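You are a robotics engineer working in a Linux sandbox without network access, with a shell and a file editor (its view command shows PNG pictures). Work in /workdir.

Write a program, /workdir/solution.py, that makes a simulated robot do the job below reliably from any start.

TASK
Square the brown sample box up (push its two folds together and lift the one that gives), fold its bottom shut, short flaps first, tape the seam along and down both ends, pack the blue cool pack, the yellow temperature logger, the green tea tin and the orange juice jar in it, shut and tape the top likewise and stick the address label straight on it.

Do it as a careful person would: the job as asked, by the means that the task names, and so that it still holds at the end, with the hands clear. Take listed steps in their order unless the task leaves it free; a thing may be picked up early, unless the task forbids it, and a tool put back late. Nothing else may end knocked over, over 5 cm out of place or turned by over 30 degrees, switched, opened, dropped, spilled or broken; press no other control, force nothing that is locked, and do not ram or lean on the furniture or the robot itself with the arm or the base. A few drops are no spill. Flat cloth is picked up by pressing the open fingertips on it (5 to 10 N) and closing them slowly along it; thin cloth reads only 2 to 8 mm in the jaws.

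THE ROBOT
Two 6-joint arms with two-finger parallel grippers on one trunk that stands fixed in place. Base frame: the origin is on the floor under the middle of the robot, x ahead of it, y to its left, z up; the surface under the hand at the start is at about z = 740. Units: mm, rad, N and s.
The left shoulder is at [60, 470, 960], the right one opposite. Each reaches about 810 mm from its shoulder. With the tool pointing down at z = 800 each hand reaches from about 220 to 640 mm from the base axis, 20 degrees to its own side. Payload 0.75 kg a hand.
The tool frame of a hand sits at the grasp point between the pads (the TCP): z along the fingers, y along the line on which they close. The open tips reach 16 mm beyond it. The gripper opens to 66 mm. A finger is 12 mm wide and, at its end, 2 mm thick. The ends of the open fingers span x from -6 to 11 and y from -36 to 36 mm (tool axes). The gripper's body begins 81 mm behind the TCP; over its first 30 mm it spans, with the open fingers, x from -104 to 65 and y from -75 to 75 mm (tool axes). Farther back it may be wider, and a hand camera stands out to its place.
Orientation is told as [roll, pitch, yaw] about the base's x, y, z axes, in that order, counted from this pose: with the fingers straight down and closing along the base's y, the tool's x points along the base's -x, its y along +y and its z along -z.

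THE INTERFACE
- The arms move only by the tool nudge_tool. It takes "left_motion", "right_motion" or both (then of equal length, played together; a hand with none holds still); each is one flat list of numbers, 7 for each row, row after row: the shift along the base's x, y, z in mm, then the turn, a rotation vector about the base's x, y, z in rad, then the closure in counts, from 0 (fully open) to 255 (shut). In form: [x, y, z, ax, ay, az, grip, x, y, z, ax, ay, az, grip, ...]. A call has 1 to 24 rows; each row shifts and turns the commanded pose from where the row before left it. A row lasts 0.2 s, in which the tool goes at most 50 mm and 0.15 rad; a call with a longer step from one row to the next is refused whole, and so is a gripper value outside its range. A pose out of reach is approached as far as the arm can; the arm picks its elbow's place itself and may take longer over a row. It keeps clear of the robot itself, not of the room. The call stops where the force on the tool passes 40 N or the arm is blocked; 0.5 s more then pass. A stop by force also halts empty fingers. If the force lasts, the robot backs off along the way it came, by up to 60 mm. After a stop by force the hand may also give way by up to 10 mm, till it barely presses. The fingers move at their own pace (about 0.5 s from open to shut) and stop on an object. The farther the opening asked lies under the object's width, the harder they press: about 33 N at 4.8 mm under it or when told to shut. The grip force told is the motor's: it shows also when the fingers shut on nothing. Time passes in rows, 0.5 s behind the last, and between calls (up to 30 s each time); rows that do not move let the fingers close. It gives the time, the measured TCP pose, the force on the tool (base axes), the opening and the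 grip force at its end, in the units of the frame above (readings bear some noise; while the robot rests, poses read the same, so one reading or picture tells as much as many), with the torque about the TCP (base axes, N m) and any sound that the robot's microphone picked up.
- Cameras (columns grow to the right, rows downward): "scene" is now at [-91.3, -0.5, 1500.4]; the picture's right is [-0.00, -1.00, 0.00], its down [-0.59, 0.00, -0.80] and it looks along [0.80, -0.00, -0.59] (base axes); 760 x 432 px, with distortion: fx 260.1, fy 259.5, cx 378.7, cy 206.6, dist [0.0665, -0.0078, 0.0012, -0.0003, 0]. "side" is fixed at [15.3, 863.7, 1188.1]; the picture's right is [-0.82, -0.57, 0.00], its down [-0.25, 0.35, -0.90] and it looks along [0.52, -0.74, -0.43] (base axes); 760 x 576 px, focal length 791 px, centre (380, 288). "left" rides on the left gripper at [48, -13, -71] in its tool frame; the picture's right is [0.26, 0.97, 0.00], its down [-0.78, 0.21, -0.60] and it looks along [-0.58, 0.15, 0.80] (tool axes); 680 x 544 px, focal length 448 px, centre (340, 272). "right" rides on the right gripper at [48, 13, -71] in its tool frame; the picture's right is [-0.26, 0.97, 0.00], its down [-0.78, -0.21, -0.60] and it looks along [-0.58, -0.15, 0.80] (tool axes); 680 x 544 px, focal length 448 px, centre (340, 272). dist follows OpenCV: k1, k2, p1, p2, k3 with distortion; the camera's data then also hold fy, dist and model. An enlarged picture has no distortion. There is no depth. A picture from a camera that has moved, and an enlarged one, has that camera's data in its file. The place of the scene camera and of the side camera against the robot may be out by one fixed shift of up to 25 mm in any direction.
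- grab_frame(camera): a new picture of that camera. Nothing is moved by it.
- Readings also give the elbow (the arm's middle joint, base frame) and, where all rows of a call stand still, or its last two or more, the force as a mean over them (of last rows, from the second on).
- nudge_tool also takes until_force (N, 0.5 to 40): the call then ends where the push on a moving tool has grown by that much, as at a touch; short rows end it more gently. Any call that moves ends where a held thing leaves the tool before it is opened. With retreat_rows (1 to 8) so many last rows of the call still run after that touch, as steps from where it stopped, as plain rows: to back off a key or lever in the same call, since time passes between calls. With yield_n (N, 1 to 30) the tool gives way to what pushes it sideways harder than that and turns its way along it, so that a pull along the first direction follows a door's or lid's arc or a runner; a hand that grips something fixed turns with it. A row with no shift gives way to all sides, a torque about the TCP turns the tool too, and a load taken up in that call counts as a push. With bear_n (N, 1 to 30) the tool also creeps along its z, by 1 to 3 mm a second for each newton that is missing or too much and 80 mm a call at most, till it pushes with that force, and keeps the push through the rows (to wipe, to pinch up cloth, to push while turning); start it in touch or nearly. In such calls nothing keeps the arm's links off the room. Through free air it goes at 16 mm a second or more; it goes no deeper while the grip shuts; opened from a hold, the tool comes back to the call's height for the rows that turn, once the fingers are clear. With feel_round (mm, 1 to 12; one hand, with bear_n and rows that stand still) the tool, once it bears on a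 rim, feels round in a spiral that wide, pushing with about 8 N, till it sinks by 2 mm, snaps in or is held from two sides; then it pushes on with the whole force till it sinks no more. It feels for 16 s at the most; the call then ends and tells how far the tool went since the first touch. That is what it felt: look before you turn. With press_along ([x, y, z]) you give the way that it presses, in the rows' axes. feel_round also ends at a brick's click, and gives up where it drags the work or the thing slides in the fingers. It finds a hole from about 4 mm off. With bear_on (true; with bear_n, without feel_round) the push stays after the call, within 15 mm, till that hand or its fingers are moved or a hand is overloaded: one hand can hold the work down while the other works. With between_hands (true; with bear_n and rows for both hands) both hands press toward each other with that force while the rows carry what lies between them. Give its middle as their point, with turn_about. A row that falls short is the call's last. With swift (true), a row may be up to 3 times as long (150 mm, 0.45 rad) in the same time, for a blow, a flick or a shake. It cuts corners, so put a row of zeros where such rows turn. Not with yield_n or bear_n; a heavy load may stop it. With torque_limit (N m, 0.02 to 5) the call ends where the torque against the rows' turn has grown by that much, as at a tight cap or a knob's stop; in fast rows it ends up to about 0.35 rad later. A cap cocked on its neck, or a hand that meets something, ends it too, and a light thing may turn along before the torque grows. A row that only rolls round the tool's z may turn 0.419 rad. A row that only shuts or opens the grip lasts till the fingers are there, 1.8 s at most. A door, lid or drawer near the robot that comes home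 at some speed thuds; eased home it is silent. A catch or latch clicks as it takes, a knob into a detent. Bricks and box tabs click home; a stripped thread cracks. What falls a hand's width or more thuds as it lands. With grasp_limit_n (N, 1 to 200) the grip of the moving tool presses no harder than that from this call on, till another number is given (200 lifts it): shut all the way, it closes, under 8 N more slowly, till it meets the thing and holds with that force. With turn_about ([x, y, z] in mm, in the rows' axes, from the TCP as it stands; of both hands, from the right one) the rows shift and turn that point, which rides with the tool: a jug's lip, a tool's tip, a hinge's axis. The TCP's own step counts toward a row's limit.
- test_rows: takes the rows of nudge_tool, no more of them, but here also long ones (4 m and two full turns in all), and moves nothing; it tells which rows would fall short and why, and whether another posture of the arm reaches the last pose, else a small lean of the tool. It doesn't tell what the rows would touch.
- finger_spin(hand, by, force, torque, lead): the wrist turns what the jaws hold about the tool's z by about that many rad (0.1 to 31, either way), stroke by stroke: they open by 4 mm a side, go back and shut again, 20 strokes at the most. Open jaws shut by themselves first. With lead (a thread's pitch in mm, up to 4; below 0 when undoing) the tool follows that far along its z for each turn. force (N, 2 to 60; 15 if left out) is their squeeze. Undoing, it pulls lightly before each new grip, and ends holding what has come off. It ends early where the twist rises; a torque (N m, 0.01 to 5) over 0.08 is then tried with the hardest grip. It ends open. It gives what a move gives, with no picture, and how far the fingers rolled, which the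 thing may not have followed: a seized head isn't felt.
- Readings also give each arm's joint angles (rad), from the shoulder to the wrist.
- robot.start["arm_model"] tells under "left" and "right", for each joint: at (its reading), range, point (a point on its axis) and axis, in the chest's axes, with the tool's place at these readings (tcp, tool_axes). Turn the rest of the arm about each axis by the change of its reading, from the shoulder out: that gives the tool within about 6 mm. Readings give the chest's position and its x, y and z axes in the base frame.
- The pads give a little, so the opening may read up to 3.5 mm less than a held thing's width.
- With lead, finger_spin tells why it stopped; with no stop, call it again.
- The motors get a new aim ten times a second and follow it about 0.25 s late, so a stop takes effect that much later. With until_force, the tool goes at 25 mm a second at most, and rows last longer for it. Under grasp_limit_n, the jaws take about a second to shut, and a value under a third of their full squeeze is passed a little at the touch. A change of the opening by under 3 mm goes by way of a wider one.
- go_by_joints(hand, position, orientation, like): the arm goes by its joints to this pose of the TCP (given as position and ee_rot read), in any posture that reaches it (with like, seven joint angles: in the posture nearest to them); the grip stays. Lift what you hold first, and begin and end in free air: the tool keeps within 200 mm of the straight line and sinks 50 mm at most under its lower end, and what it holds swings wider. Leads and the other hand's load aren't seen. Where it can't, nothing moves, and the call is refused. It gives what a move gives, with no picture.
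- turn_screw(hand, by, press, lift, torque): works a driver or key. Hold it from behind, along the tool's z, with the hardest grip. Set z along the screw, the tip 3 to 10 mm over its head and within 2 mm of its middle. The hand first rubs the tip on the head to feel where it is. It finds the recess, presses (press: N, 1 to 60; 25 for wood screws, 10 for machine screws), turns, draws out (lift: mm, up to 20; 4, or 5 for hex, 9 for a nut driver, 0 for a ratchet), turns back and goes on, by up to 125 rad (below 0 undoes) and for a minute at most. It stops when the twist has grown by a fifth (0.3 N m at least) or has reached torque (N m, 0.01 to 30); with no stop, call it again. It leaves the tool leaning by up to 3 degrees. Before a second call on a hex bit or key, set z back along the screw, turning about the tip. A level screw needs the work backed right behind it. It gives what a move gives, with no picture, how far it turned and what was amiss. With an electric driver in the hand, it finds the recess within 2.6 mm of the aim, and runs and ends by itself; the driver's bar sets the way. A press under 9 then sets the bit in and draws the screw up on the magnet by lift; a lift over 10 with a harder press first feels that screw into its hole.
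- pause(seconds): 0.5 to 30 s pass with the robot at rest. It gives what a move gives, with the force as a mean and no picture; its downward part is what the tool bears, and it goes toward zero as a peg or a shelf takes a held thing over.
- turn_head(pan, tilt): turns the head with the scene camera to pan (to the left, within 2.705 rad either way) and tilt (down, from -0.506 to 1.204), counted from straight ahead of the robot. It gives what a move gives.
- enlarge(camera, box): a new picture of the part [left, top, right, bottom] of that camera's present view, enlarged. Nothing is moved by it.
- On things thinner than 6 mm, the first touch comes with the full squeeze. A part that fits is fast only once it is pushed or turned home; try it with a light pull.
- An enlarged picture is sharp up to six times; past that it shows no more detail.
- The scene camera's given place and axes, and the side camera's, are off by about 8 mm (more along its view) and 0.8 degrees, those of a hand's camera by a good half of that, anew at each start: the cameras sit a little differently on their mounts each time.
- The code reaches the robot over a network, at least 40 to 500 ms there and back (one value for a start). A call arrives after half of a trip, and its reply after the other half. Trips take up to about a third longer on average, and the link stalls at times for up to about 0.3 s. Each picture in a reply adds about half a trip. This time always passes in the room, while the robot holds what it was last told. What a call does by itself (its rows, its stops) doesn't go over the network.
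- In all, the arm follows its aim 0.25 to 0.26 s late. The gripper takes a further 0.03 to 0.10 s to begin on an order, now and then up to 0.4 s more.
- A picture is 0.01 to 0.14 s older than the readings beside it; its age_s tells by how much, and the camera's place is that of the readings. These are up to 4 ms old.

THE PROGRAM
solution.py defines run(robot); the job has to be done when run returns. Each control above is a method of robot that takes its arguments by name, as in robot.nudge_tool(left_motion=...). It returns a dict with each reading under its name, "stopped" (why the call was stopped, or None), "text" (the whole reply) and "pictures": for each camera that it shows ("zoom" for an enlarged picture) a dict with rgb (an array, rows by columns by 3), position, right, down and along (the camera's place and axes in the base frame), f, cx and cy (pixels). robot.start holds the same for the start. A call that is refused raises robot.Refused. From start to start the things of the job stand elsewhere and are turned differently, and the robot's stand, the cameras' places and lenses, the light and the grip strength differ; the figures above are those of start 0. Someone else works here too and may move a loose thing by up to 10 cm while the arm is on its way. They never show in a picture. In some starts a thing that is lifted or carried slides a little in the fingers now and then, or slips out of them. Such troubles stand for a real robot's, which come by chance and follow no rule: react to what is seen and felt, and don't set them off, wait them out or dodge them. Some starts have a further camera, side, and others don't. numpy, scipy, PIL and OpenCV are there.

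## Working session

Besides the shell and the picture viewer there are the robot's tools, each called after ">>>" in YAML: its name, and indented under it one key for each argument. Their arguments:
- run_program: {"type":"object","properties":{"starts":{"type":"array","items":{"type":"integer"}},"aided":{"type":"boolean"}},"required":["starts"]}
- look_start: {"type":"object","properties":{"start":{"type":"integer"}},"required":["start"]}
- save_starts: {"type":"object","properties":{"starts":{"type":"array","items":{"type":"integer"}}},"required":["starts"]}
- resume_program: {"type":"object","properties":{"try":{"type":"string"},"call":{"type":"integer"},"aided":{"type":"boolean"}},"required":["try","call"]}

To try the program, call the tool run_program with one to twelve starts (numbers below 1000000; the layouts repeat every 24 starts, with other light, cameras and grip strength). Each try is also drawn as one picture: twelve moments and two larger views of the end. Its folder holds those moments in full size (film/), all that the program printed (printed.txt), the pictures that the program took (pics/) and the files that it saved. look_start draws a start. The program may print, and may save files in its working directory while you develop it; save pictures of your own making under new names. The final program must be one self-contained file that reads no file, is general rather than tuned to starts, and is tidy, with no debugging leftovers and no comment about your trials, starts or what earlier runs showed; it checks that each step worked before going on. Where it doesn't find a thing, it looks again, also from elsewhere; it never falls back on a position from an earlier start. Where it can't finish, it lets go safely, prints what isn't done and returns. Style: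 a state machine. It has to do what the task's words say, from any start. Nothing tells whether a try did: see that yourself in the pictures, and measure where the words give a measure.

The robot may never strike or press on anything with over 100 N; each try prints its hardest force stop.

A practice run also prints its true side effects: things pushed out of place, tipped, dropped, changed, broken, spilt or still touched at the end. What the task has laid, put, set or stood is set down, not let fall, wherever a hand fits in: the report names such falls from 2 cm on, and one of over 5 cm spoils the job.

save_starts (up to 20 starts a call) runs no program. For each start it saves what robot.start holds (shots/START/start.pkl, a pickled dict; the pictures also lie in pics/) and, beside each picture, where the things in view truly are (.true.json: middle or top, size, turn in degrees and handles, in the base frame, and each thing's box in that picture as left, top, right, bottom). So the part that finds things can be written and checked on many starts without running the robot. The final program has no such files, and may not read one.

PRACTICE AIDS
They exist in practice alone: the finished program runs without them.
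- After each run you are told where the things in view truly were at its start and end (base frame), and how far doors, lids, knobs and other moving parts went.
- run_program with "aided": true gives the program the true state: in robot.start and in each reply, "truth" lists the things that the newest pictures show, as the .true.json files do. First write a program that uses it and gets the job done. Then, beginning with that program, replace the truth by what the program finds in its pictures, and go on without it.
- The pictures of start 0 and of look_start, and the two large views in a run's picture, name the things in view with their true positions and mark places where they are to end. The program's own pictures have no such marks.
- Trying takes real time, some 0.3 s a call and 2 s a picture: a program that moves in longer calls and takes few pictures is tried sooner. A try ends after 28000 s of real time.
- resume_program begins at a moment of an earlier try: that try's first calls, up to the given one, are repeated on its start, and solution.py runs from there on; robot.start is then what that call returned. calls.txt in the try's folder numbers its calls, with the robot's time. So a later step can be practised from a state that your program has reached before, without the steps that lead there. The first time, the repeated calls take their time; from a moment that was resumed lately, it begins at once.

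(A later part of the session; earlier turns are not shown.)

```bash
cd /workdir && cat src/50_things.py
```

```text
# ---------------------------------------------------------------- finding things

COLOURS = {                     # hue from and to, saturations at which it begins to count and counts fully, least value
    "card": (14, 48, 0.1, 0.36, 0.08), "orange": (14, 44, 0.45, 0.58, 0.12), "red": (-25, 12, 0.33, 0.48, 0.1),
    "yellow": (40, 72, 0.25, 0.4, 0.2), "green": (90, 172, 0.17, 0.32, 0.08), "blue": (185, 228, 0.3, 0.46, 0.1)}
ON_TABLE, IN_HAND = (60, 60, 0, 0, 0, 25), (15, 2, 3, 0, 10, 0)     # how far a thing may lie off its guess
END, SIDE, TOP, FLOOR = 123.7, 88.7, 52.5, -45.3                    # the squared box's faces, from its middle
LONG_HINGE, SHORT_HINGE = (87.0, 50.5), (122.0, 46.7)               # how far out and how far up
ROLL, ROLLER = vec(82, 26.3, 30), vec(182.5, -36.3, 30)             # in the tape gun's frame
LABEL_HEIGHT = 75.0


def colour_mask(view, colour):
    """How much each pixel has of this colour, from zero to one."""
    if colour not in view.masks:
        hue, saturation, value = hsv(cv2.GaussianBlur(view.rgb, (0, 0), 0.7))
        if colour == "white":
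            pale = saturation < 0.3
            view.masks[colour] = pale & (value > np.mean(np.percentile(value * pale, (55, 99.9))))
        else:
            first, last, faint, full, least = COLOURS[colour]
            view.masks[colour] = ((hue > first) & (hue < last) & (value > least)) * np.clip((saturation - faint) / (full - faint), 0, 1)
        if colour == "card":        # in deep shade it is only a little less blue than the table
            red, green, blue = cv2.GaussianBlur(np.float32(view.rgb) + 1, (0, 0), 1.6).transpose(2, 0, 1)
            shaded = (value > 0.07) & (value < 0.24) & (saturation < 0.36) & (red > 0.85 * green)
            view.masks[colour] = np.maximum(view.masks[colour], shaded * np.clip((green / blue - 1.07) / 0.09, 0, 1))
    return view.masks[colour] * np.float32(~(view.hidden | view.shaded))


def tape_contrast(view, face, places):
    """How much redder than the card a strip along a face's x axis is at both its edges, at these places."""
    def contrast(x):
        red, green, blue = np.log(view.plan(face @ shift(x, 0, 0), 3, 48, 1).mean(0) + 4).T
        redness = np.convolve(2 * red - green - blue, np.ones(7) / 7, "same")
        return max(min(redness[middle + 17 * side] - redness[middle + 31 * side] for side in (1, -1)) for middle in range(34, 63))

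    return vec(*map(contrast, places))


def spot_signs(view):
    """Blocks for the wide white signs that lean at the back of the table."""
    plan = view.plan(on_table(740, 0, 0), 220, 600, 4, colour_mask(view, "white"))
    patches = cv2.morphologyEx(np.uint8(plan.T > 0.5), cv2.MORPH_CLOSE, np.ones((5, 5)))
    signs = []
    for contour in cv2.findContours(patches, cv2.RETR_EXTERNAL, cv2.CHAIN_APPROX_SIMPLE)[0]:
        corners = cv2.approxPolyDP(cv2.convexHull(contour), 4, True)[:, 0] * 4 + (520, -600)
        for a, b in zip(corners, np.roll(corners, -1, axis=0)):
            if a[1] - b[1] > 250:
                foot = on_table(*(a + b) / 2, heading(a - b) - 90)
                signs.append(Block(foot @ turn(Y, 30) @ shift(50, 0, 150), (50, np.linalg.norm(a - b) / 2, 150)))
    return signs


def brick(xs, ys, zs, rounded=0.0):
    corners = np.array(list(itertools.product(xs, ys, zs)), float)
    inward = np.sign(corners.mean(0) - corners) * rounded * 0.6
    return np.vstack([corners + inward * (1 - axis) for axis in (X, Y, Z)]) if rounded else corners


def drum(radius, zs, x=0.0, y=0.0):
    return np.array([(x + radius * cos(a), y + radius * sin(a), z) for z in zs for a in range(0, 360, 15)])


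class Outline:
    """Points on the visible outline of a thing's parts, and where their colours end in a picture."""

    def __init__(self, view, colours, parts, reach):
        points = np.vstack(parts)
        pixels = view.project(points)
        self.view, self.scale = view, view.focal[0] / max(place(inverse(view.pose), points)[:, 2].mean(), 60)
        spacing = max(2.5, np.ptp(np.clip(pixels, 0, 700), axis=0).sum() / 110)
        drawn, starts, rows = np.zeros(view.rgb.shape[:2], np.uint8), np.cumsum([0, *map(len, parts)]), []
        for i in sorted(range(len(parts)), key=lambda i: -np.linalg.norm(parts[i].mean(0) - view.eye)):
            label = 1 + colours.index(colours[i])
            order = starts[i] + paint(drawn, pixels[starts[i]:starts[i + 1]], label)
            order = np.r_[order, order[0]]
            round_it = np.r_[0, np.cumsum(np.linalg.norm(np.diff(pixels[order], axis=0), axis=1))]
            share, side = np.modf(np.interp(np.arange(0.5, min(round_it[-1], 9000), spacing), round_it, range(len(order))))
            rows.append(np.column_stack([order[side.astype(int)], order[side.astype(int) + 1], share, 0 * share + label]))
        first, second, share, label = np.vstack(rows).T
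        self.first, self.second, self.share = first.astype(int), second.astype(int), share[:, None]
        tangent = pixels[self.second] - pixels[self.first]
        self.normal = tangent[:, ::-1] * (1, -1) / (np.linalg.norm(tangent, axis=1, keepdims=True) + 1e-9)
        spots = self.spots(points)

        def beside(image, offset, outside):
            return ndimage.map_coordinates(image, (spots + offset * self.normal).T[::-1], order=0, cval=outside)

        covered = np.uint8(view.hidden | view.shaded)
        within = beside(drawn, -1.5, 255)
        rim = ((within == label) | (within == 255)) & (beside(drawn, 2, 0) != label) & (beside(drawn, 4, 0) != label)
        clear = beside(covered, -2, 1) + beside(covered, 2, 1) == 0
        self.found, self.good = spots.copy(), np.zeros(len(spots), bool)
        for colour in set(colours):
            chosen = rim & clear & (label == 1 + colours.index(colour))
            self.search(colour_mask(view, colour), covered, chosen, max(reach * self.scale, 2.5))
        self.seen, self.unseen = (rim & clear).sum(), (rim & ~clear).sum()

    def spots(self, points):
        pixels = self.view.project(points)
        return pixels[self.first] * (1 - self.share) + pixels[self.second] * self.share

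    def search(self, mask, covered, chosen, reach):
        """Moves the chosen points to where the colour falls off most steeply."""
        pitch = reach / 20
        width = max(8, round(2.5 / pitch))
        offsets = np.arange(-20 - width, 21 + width) * pitch
        lines = self.found[chosen, None] + self.normal[chosen, None] * offsets[:, None]
        sums, unseen = np.cumsum(sample(mask, lines), axis=1), np.cumsum(sample(covered, lines, 1), axis=1)
        fall = (2 * sums[:, width:-width] - sums[:, :-2 * width] - sums[:, 2 * width:]
                - unseen[:, 2 * width:] + unseen[:, width:-width]) / width
        offsets = offsets[width:-width] + pitch / 2
        best = (fall - 0.25 * np.abs(offsets) / reach).argmax(1)
        self.found[chosen] += self.normal[chosen] * offsets[best, None]
        self.good[chosen] = fall[np.arange(len(best)), best] > 0.25

    def misses(self, points):
        return ((self.spots(points) - self.found) * self.normal).sum(1)[self.good] / self.scale


class Thing:
    """Convex coloured parts in a frame that rests on the table. The first part is the one that catches the eye."""

    reaches = (16, 10, 6, 4)    # how far from the outline its edges are looked for, round by round

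    def __init__(self, name, period, *parts):
        self.name, self.period = name, period
        self.colours, self.solids = map(list, zip(*parts))
        self.frame = None
        self.way_home = None    # the poses it went through when it was lifted from its place
        self.astray = False     # whether it has got out of its place through the robot
        self.shape = self.play = np.zeros(0)

    def parts(self, shape):
        return self.solids

    def points(self):
        return place(self.frame, np.vstack(self.parts(self.shape)))

    def off(self, frame):
        """How far the thing lies from a frame: its shift in mm and its turn in degrees, added up."""
        moved = inverse(frame) @ self.frame
        return np.linalg.norm(moved[:2, 3]) + abs(wrap(heading(moved[:, 0]), self.period)) * self.period / 360

    def blocks(self):
        return [Block(self.frame @ pose((part.min(0) + part.max(0)) / 2), np.ptp(part, axis=0) / 2) for part in self.parts(self.shape)]

    def fit(self, views, guess, freedom=ON_TABLE, reaches=None, dice=None, doubt=0.0):
        """Gives the share of the outline that agrees with the pictures, the frame and the shape that fit best.

        Of the hidden outline, the share `doubt` counts as not agreeing.
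        """
        spread, reaches = np.r_[freedom, self.play], reaches or self.reaches
        free = np.eye(len(spread))[:, spread > 0]
        values = np.zeros(free.shape[1]) if dice is None else dice.normal(0, np.r_[spread[:6] / 4, self.play]) @ free

        def state(v):
            return guess @ twist((free @ v)[:6]), self.shape + (free @ v)[6:]

        def misses(v):
            frame, shape = state(v)
            points = place(frame, np.vstack(self.parts(shape)))
            return np.concatenate([outline.misses(points) for outline in outlines])

        for reach in reaches:
            frame, shape = state(values)
            outlines = [Outline(view, self.colours, [place(frame, part) for part in self.parts(shape)], reach) for view in views]
            values = robust_fit(misses, values, spread[spread > 0], max(reach / 4, 0.8), rounds=2)
        agreed = (np.abs(misses(values)) < max(2.5, reaches[-1] / 3)).sum()
        seen, unseen = np.sum([(outline.seen, outline.unseen) for outline in outlines], axis=0)
        return (agreed / max(seen + doubt * unseen, 0.35 * (seen + unseen), 1), *state(values))

    def track(self, view):
        """The best fit near where the thing was last known to be; one that shifts it has to be clearly better."""
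        def likelihood(fit):
            return fit[0] - np.interp(self.off(fit[1]), (10, 30), (0, 0.1))

        dice = np.random.default_rng(0)
        best = max((self.fit([view], self.frame, reaches=self.reaches[first:]) for first in (0, -3)), key=likelihood)
        for _ in range(8):
            if best[0] < 0.85:
                best = max(best, self.fit([view], self.frame, dice=dice), key=likelihood)
        return best

    def spot(self, view):
        """Tries the thing on every patch of its colour; gives the best fit."""
        def likelihood(fit):
            turned = 0 if self.frame is None else wrap(heading(fit[1][:, 0]) - heading(self.frame[:, 0]), self.period)
            return fit[0] - abs(turned) / 600

        middle = self.parts(self.shape)[0].mean(0)
        area = np.prod(np.ptp(self.parts(self.shape)[0], axis=0)[:2])
        mask = cv2.morphologyEx(np.uint8(colour_mask(view, self.colours[0]) > 0.6), cv2.MORPH_CLOSE, np.ones((3, 3)))
        _, _, stats, centres = cv2.connectedComponentsWithStats(mask)
        fits = []
        for pixels, at in zip(stats[1:, 4], view.at_height(centres[1:], TABLE + middle[2])):
            size = pixels * (np.linalg.norm(at - view.eye) / view.focal[0]) ** 2 / area
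            if 0.15 < size < 6 and 120 < at[0] < 850 and abs(at[1]) < 780:
                fits += [self.fit([view], on_table(*at[:2], yaw) @ shift(*-middle[:2], 0), reaches=[*area ** 0.5 * vec(0.45, 0.2)], doubt=0.4)
                         for yaw in range(0, self.period, 30)]
        fits = sorted(fits, key=lambda fit: -fit[0])[:4]
        return max([self.fit([view], fit[1], doubt=0.4) for fit in fits], key=likelihood, default=(0.0, None, None))


class Box(Thing):
    """The box. Its shape: the angle of its corners, then how far its upper flaps (+x, -x, +y, -y) are folded in."""

    reaches = (40, 22, 12, 6, 4)

    def __init__(self):
        super().__init__("box", 180, *[("card", None)] * 5)
        self.stage = "lying"
        self.shape, self.play = vec(2, 0, 0, 0, 0), np.zeros(5)

    def middle(self, shape):
        """The box's own axes in its frame: x across, y along it, z toward the end that is worked on."""
        if self.stage == "lying":
            return shift(0, -WIDTH / 2 * cos(shape[0]), SIDE + WIDTH / 2 * (sin(shape[0]) - 1)) @ turn(Y, -90)
        return shift(0, 0, HALF_TUBE if self.stage == "bottom" else TOP)

    @property
    def centre(self):
        return self.frame @ self.middle(self.shape)

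    @property
    def top(self):
        """Axes on the shut upper end: x along the seam, the way the tape is laid."""
        return self.centre @ shift(0, 0, TOP) @ turn(Z, 90)

    def end_wall(self, angle):
        """Axes on the end wall where the tape ends (0) or begins (180): x runs down it."""
        return self.top @ turn(Z, angle) @ shift(END, 0, 0) @ turn(Y, 90)

    def parts(self, shape):
        across = sin(shape[0]) * X - cos(shape[0]) * Y
        walls = [(s * WIDTH / 2 * across, s * Y, LENGTH / 2, LONG_HINGE[1]) for s in (1, -1)]
        walls += [(s * LENGTH / 2 * Y, -s * across, WIDTH / 2, SHORT_HINGE[1]) for s in (1, -1)]
        tube, flaps = [], []
        for (middle, along, half, up), angle in zip(walls, shape[1:]):
            outward = vec(along[1], -along[0], 0)
            way, face = cos(angle) * Z - sin(angle) * outward, sin(angle) * Z + cos(angle) * outward
            tube += [middle + (SIDE - WIDTH / 2) * outward + end * along + z * Z
                     for end in (-half, half) for z in (-TOP if self.stage == "top" else -up - FLAP, up)]
            flaps.append([middle + 2 * outward + up * Z + CARD / 2 * face + length * way + end * along
                          for length in (-2, FLAP) for end in (3 - half, half - 3)])
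        return [place(self.middle(shape), part) for part in [tube] + flaps]

    def spot(self, view):
        fits, known = [], self.shape
        for self.shape in [vec(angle, 0, 0, 0, 0) for angle in (2, 45, 88)] if self.stage == "lying" else [known]:
            fits.append(super().spot(view))
        self.shape = known
        return max(fits, key=lambda fit: fit[0])

    def stands_out(self, view, flap, angle):
        """Whether card is seen where a flap would show beside the box if it stood at this angle."""
        outlines = np.zeros((2, *view.rgb.shape[:2]), np.uint8)
        for image, shape in zip(outlines, (self.shape, np.where(np.arange(5) == flap, angle, self.shape))):
            for part in self.parts(shape):
                paint(image, view.project(place(self.frame, part)), 1)
        beside = (outlines[1] > cv2.dilate(outlines[0], np.ones((5, 5), np.uint8))) & ~view.hidden & ~view.shaded
        return colour_mask(view, "card")[beside].sum() / max(beside.sum(), 150)

    def blocks(self):
        points = np.vstack(self.parts(self.shape))
        return [Block(self.frame @ pose((points.min(0) + points.max(0)) / 2), np.ptp(points, axis=0) / 2)]


class Label(Thing):
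    """The label on its feeder; its -x end overhangs."""

    def __init__(self):
        super().__init__("address label", 180, ("white", brick((-57, 57), (-38, 38), (LABEL_HEIGHT,) * 2)))

    def blocks(self):
        return [Block(self.frame @ shift(26, 0, LABEL_HEIGHT / 2), (57, 62, LABEL_HEIGHT / 2))]


def tape_gun():
    """The gun as it lies on its side; its frame is under the place where it is gripped, x toward its nose."""
    return Thing("tape gun", 360, ("red", drum(37, (54, 56), *ROLL[:2])), ("red", drum(37, (4, 6), *ROLL[:2])),
                 ("orange", drum(54, (5, 55), *ROLL[:2])), gun_handle())


def gun_handle():
    return "red", brick((-108, 16), (-10.6, 10.6), (15, 45), 6)


def goods():
    return [Thing("cool pack", 180, ("blue", brick((-55, 55), (-27, 27), (0, 24), 5))),
            Thing("temperature logger", 180, ("yellow", brick((-37.5, 37.5), (-20, 20), (0, 20), 4))),
            Thing("tea tin", 30, ("green", drum(27, (0, 40)))),
            Thing("juice jar", 90, ("orange", brick((-22, 22), (-22, 22), (0, 46), 6)), ("white", drum(17, (48, 61))))]
```

```bash
cd /workdir && sed -n 1,480p src/60_job.py
```

```text
# ---------------------------------------------------------------- looking, taking and carrying

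OUT_OF_PLACE = 35.0


class Bench:
    """What is known of the things on the table, and the handling that several steps of the job share."""

    def __init__(self, robot):
        self.rig = Rig(robot)
        self.left, self.right = self.arms = self.rig.arms
        self.box, self.gun, self.label, self.goods = Box(), tape_gun(), Label(), goods()
        self.loose = [*self.goods, self.gun, self.label]
        self.signs = []
        self.held = None
        self.packed = 0             # so many of the goods are in the box
        self.table_edge = 0.0       # the table reaches at least as near as this

    def neighbours(self, but=None):
        return [block for thing in self.loose if thing is not but and thing.frame is not None for block in thing.blocks()] + self.signs

    def clearance(self, poses, blocks):
        """How far a hand at these poses stays from some blocks."""
        centres = np.vstack([place(T, HAND_BALLS[:, :3]) for T in poses])
        radii = np.tile(HAND_BALLS[:, 3], len(poses))
        return min(((block.distance(centres) - radii).min() for block in blocks), default=100.0)

    def masked(self, view, thing):
        """Marks where the other things are in a picture, so that they are not taken for this one."""
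        mask = np.zeros(view.rgb.shape[:2], np.uint8)
        for other in (self.box, self.gun, self.goods[-1]):
            if other is not thing and other in (self.box, *self.loose) and other.frame is not None:
                for part in other.parts(other.shape):
                    points = place(inverse(view.pose) @ other.frame, part)
                    if points[:, 2].min() > 20:
                        paint(mask, view.pixels(points), 1)
        view.shaded = cv2.dilate(mask, np.ones((5, 5), np.uint8)) > 0
        return view

    def close_up(self, points, margin=35):
        return self.rig.head_view(np.vstack([points + margin * way for way in (X, Y, -X, -Y)]))

    def search_views(self):
        """Pictures of the table: from the head, again with the hands out of the way, then from the hands."""
        yield table_view(self.rig)
        self.hands_away()
        yield table_view(self.rig)
        for arm in self.arms:
            for x, y in ((330, 330), (290, 580), (440, 470), (380, 170)):
                self.swing({arm: shift(x, arm.sign * y, 1060) @ DOWN})
                yield self.rig.hand_view(arm)
            self.swing({arm: rest_pose(arm)})

    def glance(self, thing, arm=None):
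        """Measures a thing near where it was, with a hand's camera or else the head's; gives whether it is there."""
        if arm and self.accept(thing, thing.track(self.masked(self.rig.hand_view(arm), thing))):
            return True
        return self.accept(thing, thing.track(self.masked(self.close_up(thing.points()), thing)))

    def search(self, thing):
        for view in self.search_views():
            if self.accept(thing, thing.spot(self.masked(view, thing))):
                self.glance(thing)
                return
        raise Trouble("I cannot find the " + thing.name)

    def see(self, thing):
        if thing.frame is None or not self.glance(thing):
            self.search(thing)

    def finds_in_place(self, thing, goals, arm=None):
        """Brings hands to their goals and measures a thing again; gives whether it has stayed where it was."""
        before = thing.frame
        self.swing(goals)
        if not self.glance(thing, arm):
            self.search(thing)
            self.swing(goals)
        return thing.off(before) < 15

    @staticmethod
    def accept(thing, fit):
        agreement, frame, shape = fit
        if agreement > 0.5:
            thing.frame, thing.shape = on_table(*frame[:2, 3], wrap(heading(frame[:, 0]) - 10, thing.period) + 10), shape
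        return agreement > 0.5

    def look_from(self, arm, eyes, target):
        """A picture of a place by a hand's camera, from that one of the points which the arm reaches best."""
        paths = [[aim(eye, target - eye, X + Y) @ turn(Z, roll) @ turn(X, -10) @ inverse(arm.mount)]
                 for eye in eyes for roll in range(0, 360, 30)]
        self.swing({arm: max(paths, key=lambda path: arm.ease(path)[0] - 0.05 * path[0][2, 2])})
        return self.rig.hand_view(arm)

    def swing(self, goals):
        self.rig.obstacles = self.signs + ([] if self.box.frame is None else self.box.blocks())
        self.rig.swing(goals)

    def hands_away(self):
        self.swing({arm: rest_pose(arm) for arm in self.arms})

    def approach(self, path_for, arms=None):
        """Brings hands to the starts of their paths, and lays these out anew from where the box then stands."""
        def paths():
            return {arm: path_for(arm.sign) for arm in arms or self.arms}

        for _ in range(3):
            if self.finds_in_place(self.box, paths()):
                return paths()
        raise Trouble("the box does not stay where I saw it")

    def follow(self, paths, first, last=None, **options):
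        self.rig.move({arm: path[first:last] for arm, path in paths.items()}, **options)

    def carry(self, course, station):
        """Takes the box by its end walls between both hands, along a course to a station."""
        def path_for(sign):
            holds = course(self.box, sign, station)
            (first, before), (last, after) = [(B @ shift(0, sign * 22, 0) @ hold, B @ shift(0, sign * 40, 0) @ hold)
                                              for B, hold in (holds[0], holds[-1])]
            return [raised(before, 60), first, *(B @ hold for B, hold in holds), last, raised(after, 60)]

        def inward(i):
            line = unit(place(paths[self.right][i], TIP) - place(paths[self.left][i], TIP))
            return {arm: arm.sign * 8.5 * line for arm in self.arms}

        self.left.opening = self.right.opening = 24
        paths = self.approach(path_for)
        self.follow(paths, 1, 2, free=True)
        self.rig.settle(*self.arms, within=2.5)
        self.follow(paths, 2, 3, speed=40)
        self.rig.press(inward(2))
        for i in range(3, len(paths[self.left]) - 2):
            if np.linalg.norm(place(self.left.now, TIP) - place(self.right.now, TIP)) < 2 * END - 20:
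                raise Trouble("the box is not between my hands")
            self.left.push, self.right.push = inward(i).values()
            self.follow(paths, i, i + 1, speed=80, rest=0)
        self.rig.press({arm: np.zeros(3) for arm in self.arms})
        self.box.frame = station
        self.follow(paths, -2, speed=70)

    def pick(self, arm, thing, seats, grips, width, opening, way_up=straight_up, then=()):
        """Grips a thing on the table. Of the ways it may be seated in the grips, the handiest is taken."""
        def path(frame, seat, grip):
            T = frame @ seat @ grip
            look = arm.within_reach(raised(T @ shift(20, 0, -70), 30))
            return [look, T @ shift(0, 0, -40), T, *way_up(T), *(later @ grip for later in then)]

        def handiest(frame):
            rated = []
            for seat, (rank, grip) in itertools.product(seats, enumerate(grips)):
                poses = path(frame, seat, grip)
                ease = arm.ease(poses)[0]
                wants = min(300 * (ease - 0.05), 0) + min(self.clearance(poses[1:3], self.neighbours(thing) + Thing.blocks(self.box)) - 8, 0)
                rated.append((wants + ease - 100 * (1 - seat[2, 2]) - rank * (thing is self.gun), seat, grip))
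            return max(rated, key=lambda option: option[0])

        self.see(thing)
        for _ in range(4):
            for _ in range(2):
                if thing in self.goods[:2] and handiest(thing.frame)[0] < -9:
                    self.draw_aside(arm, thing, lambda frame: handiest(frame)[0])
            _, seat, grip = handiest(thing.frame)
            arm.opening, frame = opening, thing.frame
            if self.finds_in_place(thing, {arm: path(frame, seat, grip)}, arm):
                break
        else:
            raise Trouble("the %s does not stay where I saw it" % thing.name)
        frame = thing.frame @ turn(Z, round(heading((inverse(thing.frame) @ frame)[:, 0]) / thing.period) * thing.period)
        _, before, there = path(frame, seat, grip)[:3]
        self.rig.move({arm: before}, free=True)
        self.rig.settle(arm, within=2.5)
        self.rig.move({arm: there}, speed=60)
        self.rig.jaws({arm: 0}, 5)
        if abs(arm.width - width) > 5:
            self.rig.jaws({arm: opening})
            raise Trouble("I did not get hold of the " + thing.name)
        miss = step(np.eye(4), inverse(there) @ arm.now) * (1, 0, 1, 0, 1, 0)       # the jaws take up the rest
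        self.held = Hold(arm, thing, grip @ stepped(np.eye(4), miss), way_up(there), width)
        if thing.way_home is None or not thing.astray and thing.off(thing.way_home[0]) > OUT_OF_PLACE:
            thing.way_home = [T @ inverse(grip) for T in (there, *way_up(there))]
        self.loose.remove(thing)

    def draw_aside(self, arm, thing, merit):
        """Slides a flat thing that is hard to get at to a better place, with the fingertips on top of it."""
        def room_round(way):
            return min(block.distance(thing.points() + way).min() for block in self.neighbours(thing) + self.box.blocks())

        ways = [length * vec(cos(angle), sin(angle), 0) for length in (45, 90) for angle in range(0, 360, 30)]
        ways = [way for way in ways if min(room_round(way / 2), room_round(way)) > min(room_round(0) - 2, 12)
                and (thing.points() + way)[:, 0].min() > self.table_edge]
        if not ways:
            return
        way = max(ways, key=lambda way: merit(pose(way) @ thing.frame) - np.linalg.norm(way) / 100)
        top = vec(*thing.frame[:2, 3], thing.points()[:, 2].max() + 3)
        outward = unit((top - arm.shoulder) * (1, 1, 0))
        T = tips(pose(top), (0, 0, 0), outward - Z, np.cross(Z, outward))
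        arm.opening = 22
        self.swing({arm: [raised(T, 90), T, pose(way) @ T]})
        self.rig.move({arm: T}, speed=70)
        self.rig.press({arm: -4 * Z})
        self.rig.move({arm: pose(way) @ T}, speed=40)
        arm.push = np.zeros(3)
        self.rig.move({arm: raised(arm.goal, 90)})
        thing.frame = pose(way) @ thing.frame
        self.see(thing)

    def lift(self, weight, more_balls=()):
        hold = self.held
        balls = np.array([*((*part.mean(0), np.ptp(part, axis=0).max() / 2) for part in hold.thing.solids), *more_balls])
        balls[:, :3] = place(inverse(hold.grip), balls[:, :3])
        hold.arm.load, hold.arm.load_balls = (weight, balls[:len(hold.thing.solids), :3].mean(0)), balls
        self.rig.move({hold.arm: hold.way_up}, speed=80, rate=25)
        hold.check()

    def see_gun_in_hand(self):
        """Measures how the gun sits in the fingers, in which it may have slid or swivelled; gives whether it is seen."""
        hold, arm, handle, fits = self.held, self.held.arm, Thing("handle", 360, gun_handle()), []
        guesses = [arm.now @ turn(Y, swivel) @ inverse(hold.first_grip) @ shift(slide, 0, 0) for swivel in (-4, -15, -27) for slide in (0, 25)]
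        view = self.close_up(np.vstack([place(guess, np.vstack(self.gun.solids)) for guess in guesses]), 20)
        for guess in guesses:
            agreement, frame, _ = handle.fit([view], guess, IN_HAND, (24, 14, 8, 4))
            more, frame, _ = self.gun.fit([view], frame, IN_HAND, (14, 8, 4))
            fits.append(((agreement + more) / 2, frame))
        agreement, frame = max(fits, key=lambda fit: fit[0])
        if agreement > 0.55:
            hold.grip = inverse(frame) @ arm.now
        return agreement > 0.55

    def set_down(self, T):
        """Lowers the hand with the held thing to this pose, and lets the thing go."""
        hold, arm = self.held, self.held.arm
        self.rig.move({arm: raised(T, -1.5)}, speed=50, rate=25)
        hold.check()
        self.unload()
        self.rig.jaws({arm: min(arm.width + 14, OPENING)})
        self.rig.move({arm: T @ shift(0, 0, -35)}, speed=60)

    def unload(self):
        self.held = None
        for arm in self.arms:
            arm.load, arm.load_balls, arm.push_point = (0.0, np.zeros(3)), np.zeros((0, 4)), TIP

    def put_back(self):
        """Takes the held thing back the way it came."""
        arm, thing = self.held.arm, self.held.thing
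        grip = pose(self.held.grip[:3, 3], self.held.first_grip[:3, :3])
        way = [pose(5 * unit((arm.shoulder - T[:3, 3]) * (1, 1, 0))) @ T @ grip for T in thing.way_home]
        self.swing({arm: way[::-1]})
        self.rig.move({arm: way[:0:-1]}, speed=80, rate=25)
        self.set_down(way[0])
        thing.frame = on_table(*thing.way_home[0][:2, 3], heading(thing.way_home[0][:, 0]))
        self.mislay(thing)
        self.rig.move({arm: arm.within_reach(raised(way[0] @ shift(0, 0, -70), 30))})

    def lay_down(self):
        """Lowers the held thing where it is till it touches, and lets it go."""
        arm = self.held.arm
        with suppress(Trouble):
            self.rig.move({arm: raised(arm.goal, TABLE + 30 - arm.goal[2, 3])}, speed=25, until_force=6)
        self.mislay(self.held.thing)
        self.unload()
        self.rig.jaws({arm: OPENING})

    def mislay(self, thing):
        thing.astray = True
        if thing not in self.loose:
            self.loose.append(thing)

    def station(self, slanted=False):
        """A place for the upright box that both hands reach and that has room round it. For taping it stands aslant."""
        def merit(at):
            free = min((block.distance(vec(*at, TABLE + 10)) for block in self.neighbours()), default=300)
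            return min(free, 185) + min(at[0] - self.table_edge - SIDE, 0) - 0.3 * np.linalg.norm(at - best)

        packing = self.box.stage == "top" and self.packed < len(self.goods)
        best = vec(366, 40) if packing else vec(356, -40) if slanted else vec(376, 10)
        x, y = max(itertools.product(range(356, 397, 10), range(-50, 51, 10)), key=merit)
        return on_table(x, y, slanted * np.interp(y, (-50, 50), (53, 61)))

    def bring_box(self, slack=22, slanted=False):
        """Sees to it that the upright box stands at its station."""
        for _ in range(4):
            self.see(self.box)
            station = self.station(slanted)
            off = inverse(station) @ self.box.frame
            if np.linalg.norm(off[:3, 3]) < slack and abs(heading(off[:, 0])) < 5:
                return
            lag = self.packed * heading(off[:, 0]) / 50             # the filled box trails the hands that turn it
            self.carry(shifting, shift(2.5 * lag, 2 * lag, 0) @ station @ turn(Z, -1.25 * lag))
        raise Trouble("I cannot bring the box to its place")


class Hold:
    """A thing in a hand: the tool's pose in the thing's frame, and the hand's way up from where it took the thing."""

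    def __init__(self, arm, thing, grip, way_up, width):
        self.arm, self.thing, self.way_up, self.width = arm, thing, way_up, width
        self.grip = self.first_grip = grip

    def has_stayed(self, slide, swivel):
        """Whether the thing has moved in the fingers by less than so many mm and degrees."""
        change = step(self.first_grip, self.grip)
        return np.linalg.norm(change[:3]) < slide and np.degrees(np.linalg.norm(change[3:])) < swivel

    def check(self):
        if self.arm.width < self.width - 8:
            raise Slip("the %s slipped out of my fingers" % self.thing.name)


# ---------------------------------------------------------------- the job

PACKING = (                     # place across the box, height over its floor, yaw; grip height and lean; width, weight
    (-5, 0, 90, 21, 20, 54, 1.4), (-5, 24, 90, 20, 20, 40, 0.6), (60, -3, 165, 26, 30, 54, 0.8), (-66, -3, 0, 33, 24, 44, 1.2))
TAPING_COURSE = ((-180, 20, 125), (-160, -36, 148), (-130, 4, 158), (-110, 12, 88), (0, 12, 80), (128, 12, 66), (137, 0, 0), (130, -38, 12))
LABEL_PLACE = shift(-45, 0, TOP) @ turn(Z, -90)
STEPS = ("square the box up", "shut and tape its bottom", *("pack the " + thing.name for thing in goods()),
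         "shut and tape its top", "stick the label on straight")
FALLBACK = {                    # where the job is taken up after trouble in a state, if not in the same one
    "square_up": "check_stance", "stand_up": "check_stance", "fold_long_flaps": "fold_short_flaps",
    "take_gun": "hold_shut", "check_gun": "hold_shut", "tape": "return_gun", "fetch_gun": "return_gun",
    "check_tape": "hold_shut", "turn_over": "check_turned", "pack": "check_packed", "check_packed": "pack",
    "lay_label": "check_label", "check_label": "take_label", "finish": "done"}


class Job(Bench):
    """The state machine: each state is a method that gives the name of the next."""

    def __init__(self, robot):
        super().__init__(robot)
        self.state = "survey"
        self.to_do = list(STEPS)
        self.visits = Counter()
        self.site = None            # where the box is to lie once it is square

    def survey(self):
        self.hands_away()
        self.rig.face_table()
        flat = next((flat for flat in map(spot_flat_box, self.search_views()) if flat is not None), None)
        if flat is None:
            raise Trouble("I cannot find the flat box")
        self.box.frame = calibrate(self.rig, flat) @ shift(0, WIDTH / 2, 0)
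        view = table_view(self.rig)
        self.signs = spot_signs(view)
        for thing in self.loose[::-1]:
            if not self.accept(thing, thing.spot(self.masked(view, thing))):
                self.see(thing)
        self.table_edge = min(self.box.points()[:, 0].min() + 15, *(thing.points()[:, 0].min() for thing in self.loose))
        return "make_room"

    def squaring_merit(self, frame):
        """How well both hands get at the flat box if it lies in this frame."""
        box = Box()
        box.frame, box.shape = frame @ shift(0, -SLIDE, 0), vec(86, 0, 0, 0, 0)
        merits = [2 * (19 - abs(heading(frame[:, 0])))]
        for arm in self.arms:
            poses = [on_fold(frame, arm.sign, 2, 5), on_fold(frame, arm.sign, 42), on_fold(box.frame, arm.sign, 90)]
            poses += [raised(poses[0], 100), raised(box.centre @ shift(0, arm.sign * 40, 0) @ on_end(arm.sign, 0, 90, 28), 80)]
            poses += [on_fold(box.frame, -1, angle) for angle in (108, 132) if arm is self.right]
            merits += [self.clearance(poses, self.neighbours()) - 3, 2 * (self.clearance(poses, [BASE_PLATE]) - 8),
                       poses[0][0, 3] - self.table_edge - 60,
                       min(590 - np.linalg.norm(place(T, -HAND * Z) - arm.shoulder) for T in poses)]
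        return np.minimum(merits, 0).sum()

    def make_room(self):
        """Slides the flat box to where there is room for the fingers beside its folds."""
        def room_round(frame):
            return min(block.distance(place(frame, outline)).min() for block in self.neighbours())

        self.box.shape[0], self.box.play[0] = 2, 0
        self.see(self.box)
        start, outline = self.box.frame, flat_box_edges(False).points[::3] - WIDTH / 2 * Y
        middle, yaw = place(start, (0, -WIDTH / 2, 0)), heading(start[:, 0])
        least, best = min(room_round(start) - 2, 5), (self.squaring_merit(start) + 3, None)
        for x, y, angle in itertools.product(range(-120, 61, 20), range(-50, 51, 10), (0, -yaw / 3, -yaw * 2 / 3, -6, 6)):
            effort, frame = 0.03 * np.hypot(x, y) + 0.1 * abs(angle), shift(x, y, 0) @ turn(Z, angle, middle) @ start
            if -effort > best[0] and place(frame, outline)[:, 0].min() > min(190, self.table_edge - 20) and min(map(room_round, between(start, frame, 3))) > least:
                best = max(best, (self.squaring_merit(frame) - effort, frame), key=lambda pair: pair[0])
        if best[1] is not None:
            self.left.opening = self.right.opening = 50
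            paths = self.approach(lambda sign: [on_flat_box(self.box.frame, sign, 100), on_flat_box(self.box.frame, sign),
                                                on_flat_box(best[1], sign), on_flat_box(best[1], sign, 100)])
            self.follow(paths, 1, 2, speed=80)
            self.rig.press({arm: -4 * Z for arm in self.arms})
            self.follow(paths, 2, 3, speed=50, rate=15)
            self.rig.press({arm: np.zeros(3) for arm in self.arms})
            self.follow(paths, 3)
            self.box.frame = best[1]
            self.see(self.box)
        self.site = self.box.frame @ shift(0, -SLIDE, 0)
        return "square_up"

    def open_corners(self, angle, force, down, speed, over=0.0, slide=0.0):
        """Lifts the right fold till the corners stand at this angle, while both hands push the folds together."""
        box, along = self.box, self.box.frame[:3, 1]
        self.left.push = -force * along - down * Z
        self.right.push = force * along - min(angle / 10, 3) * Z
        count = int(abs(angle - box.shape[0]) / 3) + 1
        stops = [(box.frame @ shift(0, -way, 0), corner) for way, corner in np.linspace((0, box.shape[0]), (slide, angle), count + 1)[1:]]
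        self.rig.move({arm: [raised(on_fold(frame, arm.sign, corner), over * (arm is self.right)) for frame, corner in stops]
                       for arm in self.arms}, speed=speed)
        box.frame, box.shape[0] = stops[-1]

    def take_folds(self, over=0.0):
        """Sets the fingertips against both folds of the lying box, the right one so much higher."""
        box = self.box
        back = 5 + box.shape[0] / 6
        paths = self.approach(lambda sign: [raised(on_fold(box.frame, sign, box.shape[0], back), height) for height in (100, 14, 0)])
        self.follow(paths, 1, 2, speed=70, free=True)
        self.rig.settle(*self.arms, within=2.5)
        self.left.push = -3 * Z
        self.rig.move({arm: raised(path[2], over * (arm is self.right)) for arm, path in paths.items()}, speed=30)
        box.frame = box.frame @ shift(0, back, 0)
        self.rig.move({self.right: raised(on_fold(box.frame, -1, box.shape[0], -2), over)}, speed=30)
        return paths

    def open_flat_box(self):
        """Squeezes the flat box and lifts its right fold, till that gives."""
        def span():
            return np.linalg.norm(place(left.now, TIP) - place(right.now, (4, -33, 8)))

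        box, left, right = self.box, self.left, self.right
        for over in (0, 0, 8, 0, 6, 0, 10, 0):        # pushing level with the fold loosens a box that stays flat
            paths = self.take_folds(over)
            self.rig.press({left: -19 * box.frame[:3, 1] - 4 * Z, right: 20 * box.frame[:3, 1] - 1.5 * Z})
            flat = span()
            self.open_corners(12, 20, 4, 15, over)
            self.open_corners(30, 12, 2, 25, over)
            if span() < flat - 4 and not over:
                return
            self.open_corners(2, 3, 2, 40, over)
            left.push = right.push = np.zeros(3)
            self.rig.move({arm: path[::-1] for arm, path in paths.items()}, speed=70)
        raise Trouble("the box stays flat")

    def square_up(self):
        box, rig, left, right = self.box, self.rig, self.left, self.right
        left.opening = right.opening = OPENING
        if box.shape[0] < 20:
            box.shape[0] = 2
            self.open_flat_box()
        else:
            self.take_folds()
        box.play[0] = 20
        self.open_corners(max(45, box.shape[0]), 4, 0, 50)
        self.open_corners(95, 2.5, 0, 50, slide=max(place(inverse(self.site), box.frame[:3, 3])[1], 0))
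        right.push = -3 * Z
        rig.move({right: raised(right.goal, -5)}, rest=2)
        left.push = np.zeros(3)
        rig.move({left: [pose(box.frame[:3, 1:3] @ way) @ left.goal for way in ((25, 25), (100, 100), (180, 160))]}, speed=80)
        rig.move({right: [on_fold(box.frame, -1, angle) for angle in range(104, 137, 4)]}, speed=60)
        rig.call("pause", seconds=6.5)              # held past square, the creases take a set
        right.push = np.zeros(3)
        rig.move({right: [on_right_wall(box.frame, angle) for angle in range(130, 75, -3)]}, speed=45)
        rig.move({right: [raised(on_right_wall(box.frame @ shift(0, -25, 0), 76), height) for height in (10, 70)]})
        box.shape[0] = 88
        self.see(box)
        if box.shape[0] < 73:
            raise Trouble("the box sprang back to %.0f degrees" % box.shape[0])
        return "stand_up"

    def stand_up(self):
        self.carry(standing_up, self.station())
        self.box.stage, self.box.shape, self.box.play = "bottom", vec(88, 0, 0, 0, 0), vec(10, 0, 0, 0, 0)
        return "check_stance"

    def check_stance(self):
        """Sees whether the open box lies flat, lies square or stands, and goes on from there."""
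        box, fits = self.box, []
        self.hands_away()
        view = self.masked(self.close_up(box.points(), 150), box)
        for box.stage in ("lying", "bottom"):
            box.shape, box.play = vec(88, 0, 0, 0, 0), vec(10 if box.stage == "bottom" else 20, 0, 0, 0, 0)
            fits.append((box.spot(view), box.stage, box.play))
        fit, box.stage, box.play = max(fits, key=lambda stance: stance[0][0])
        if not self.accept(box, fit):
            self.search(box)
        if box.stage == "bottom":
            self.to_do.pop(0)
            return "fold_short_flaps"
        return "stand_up" if box.shape[0] > 73 else "square_up" if box.shape[0] > 20 else "make_room"
```

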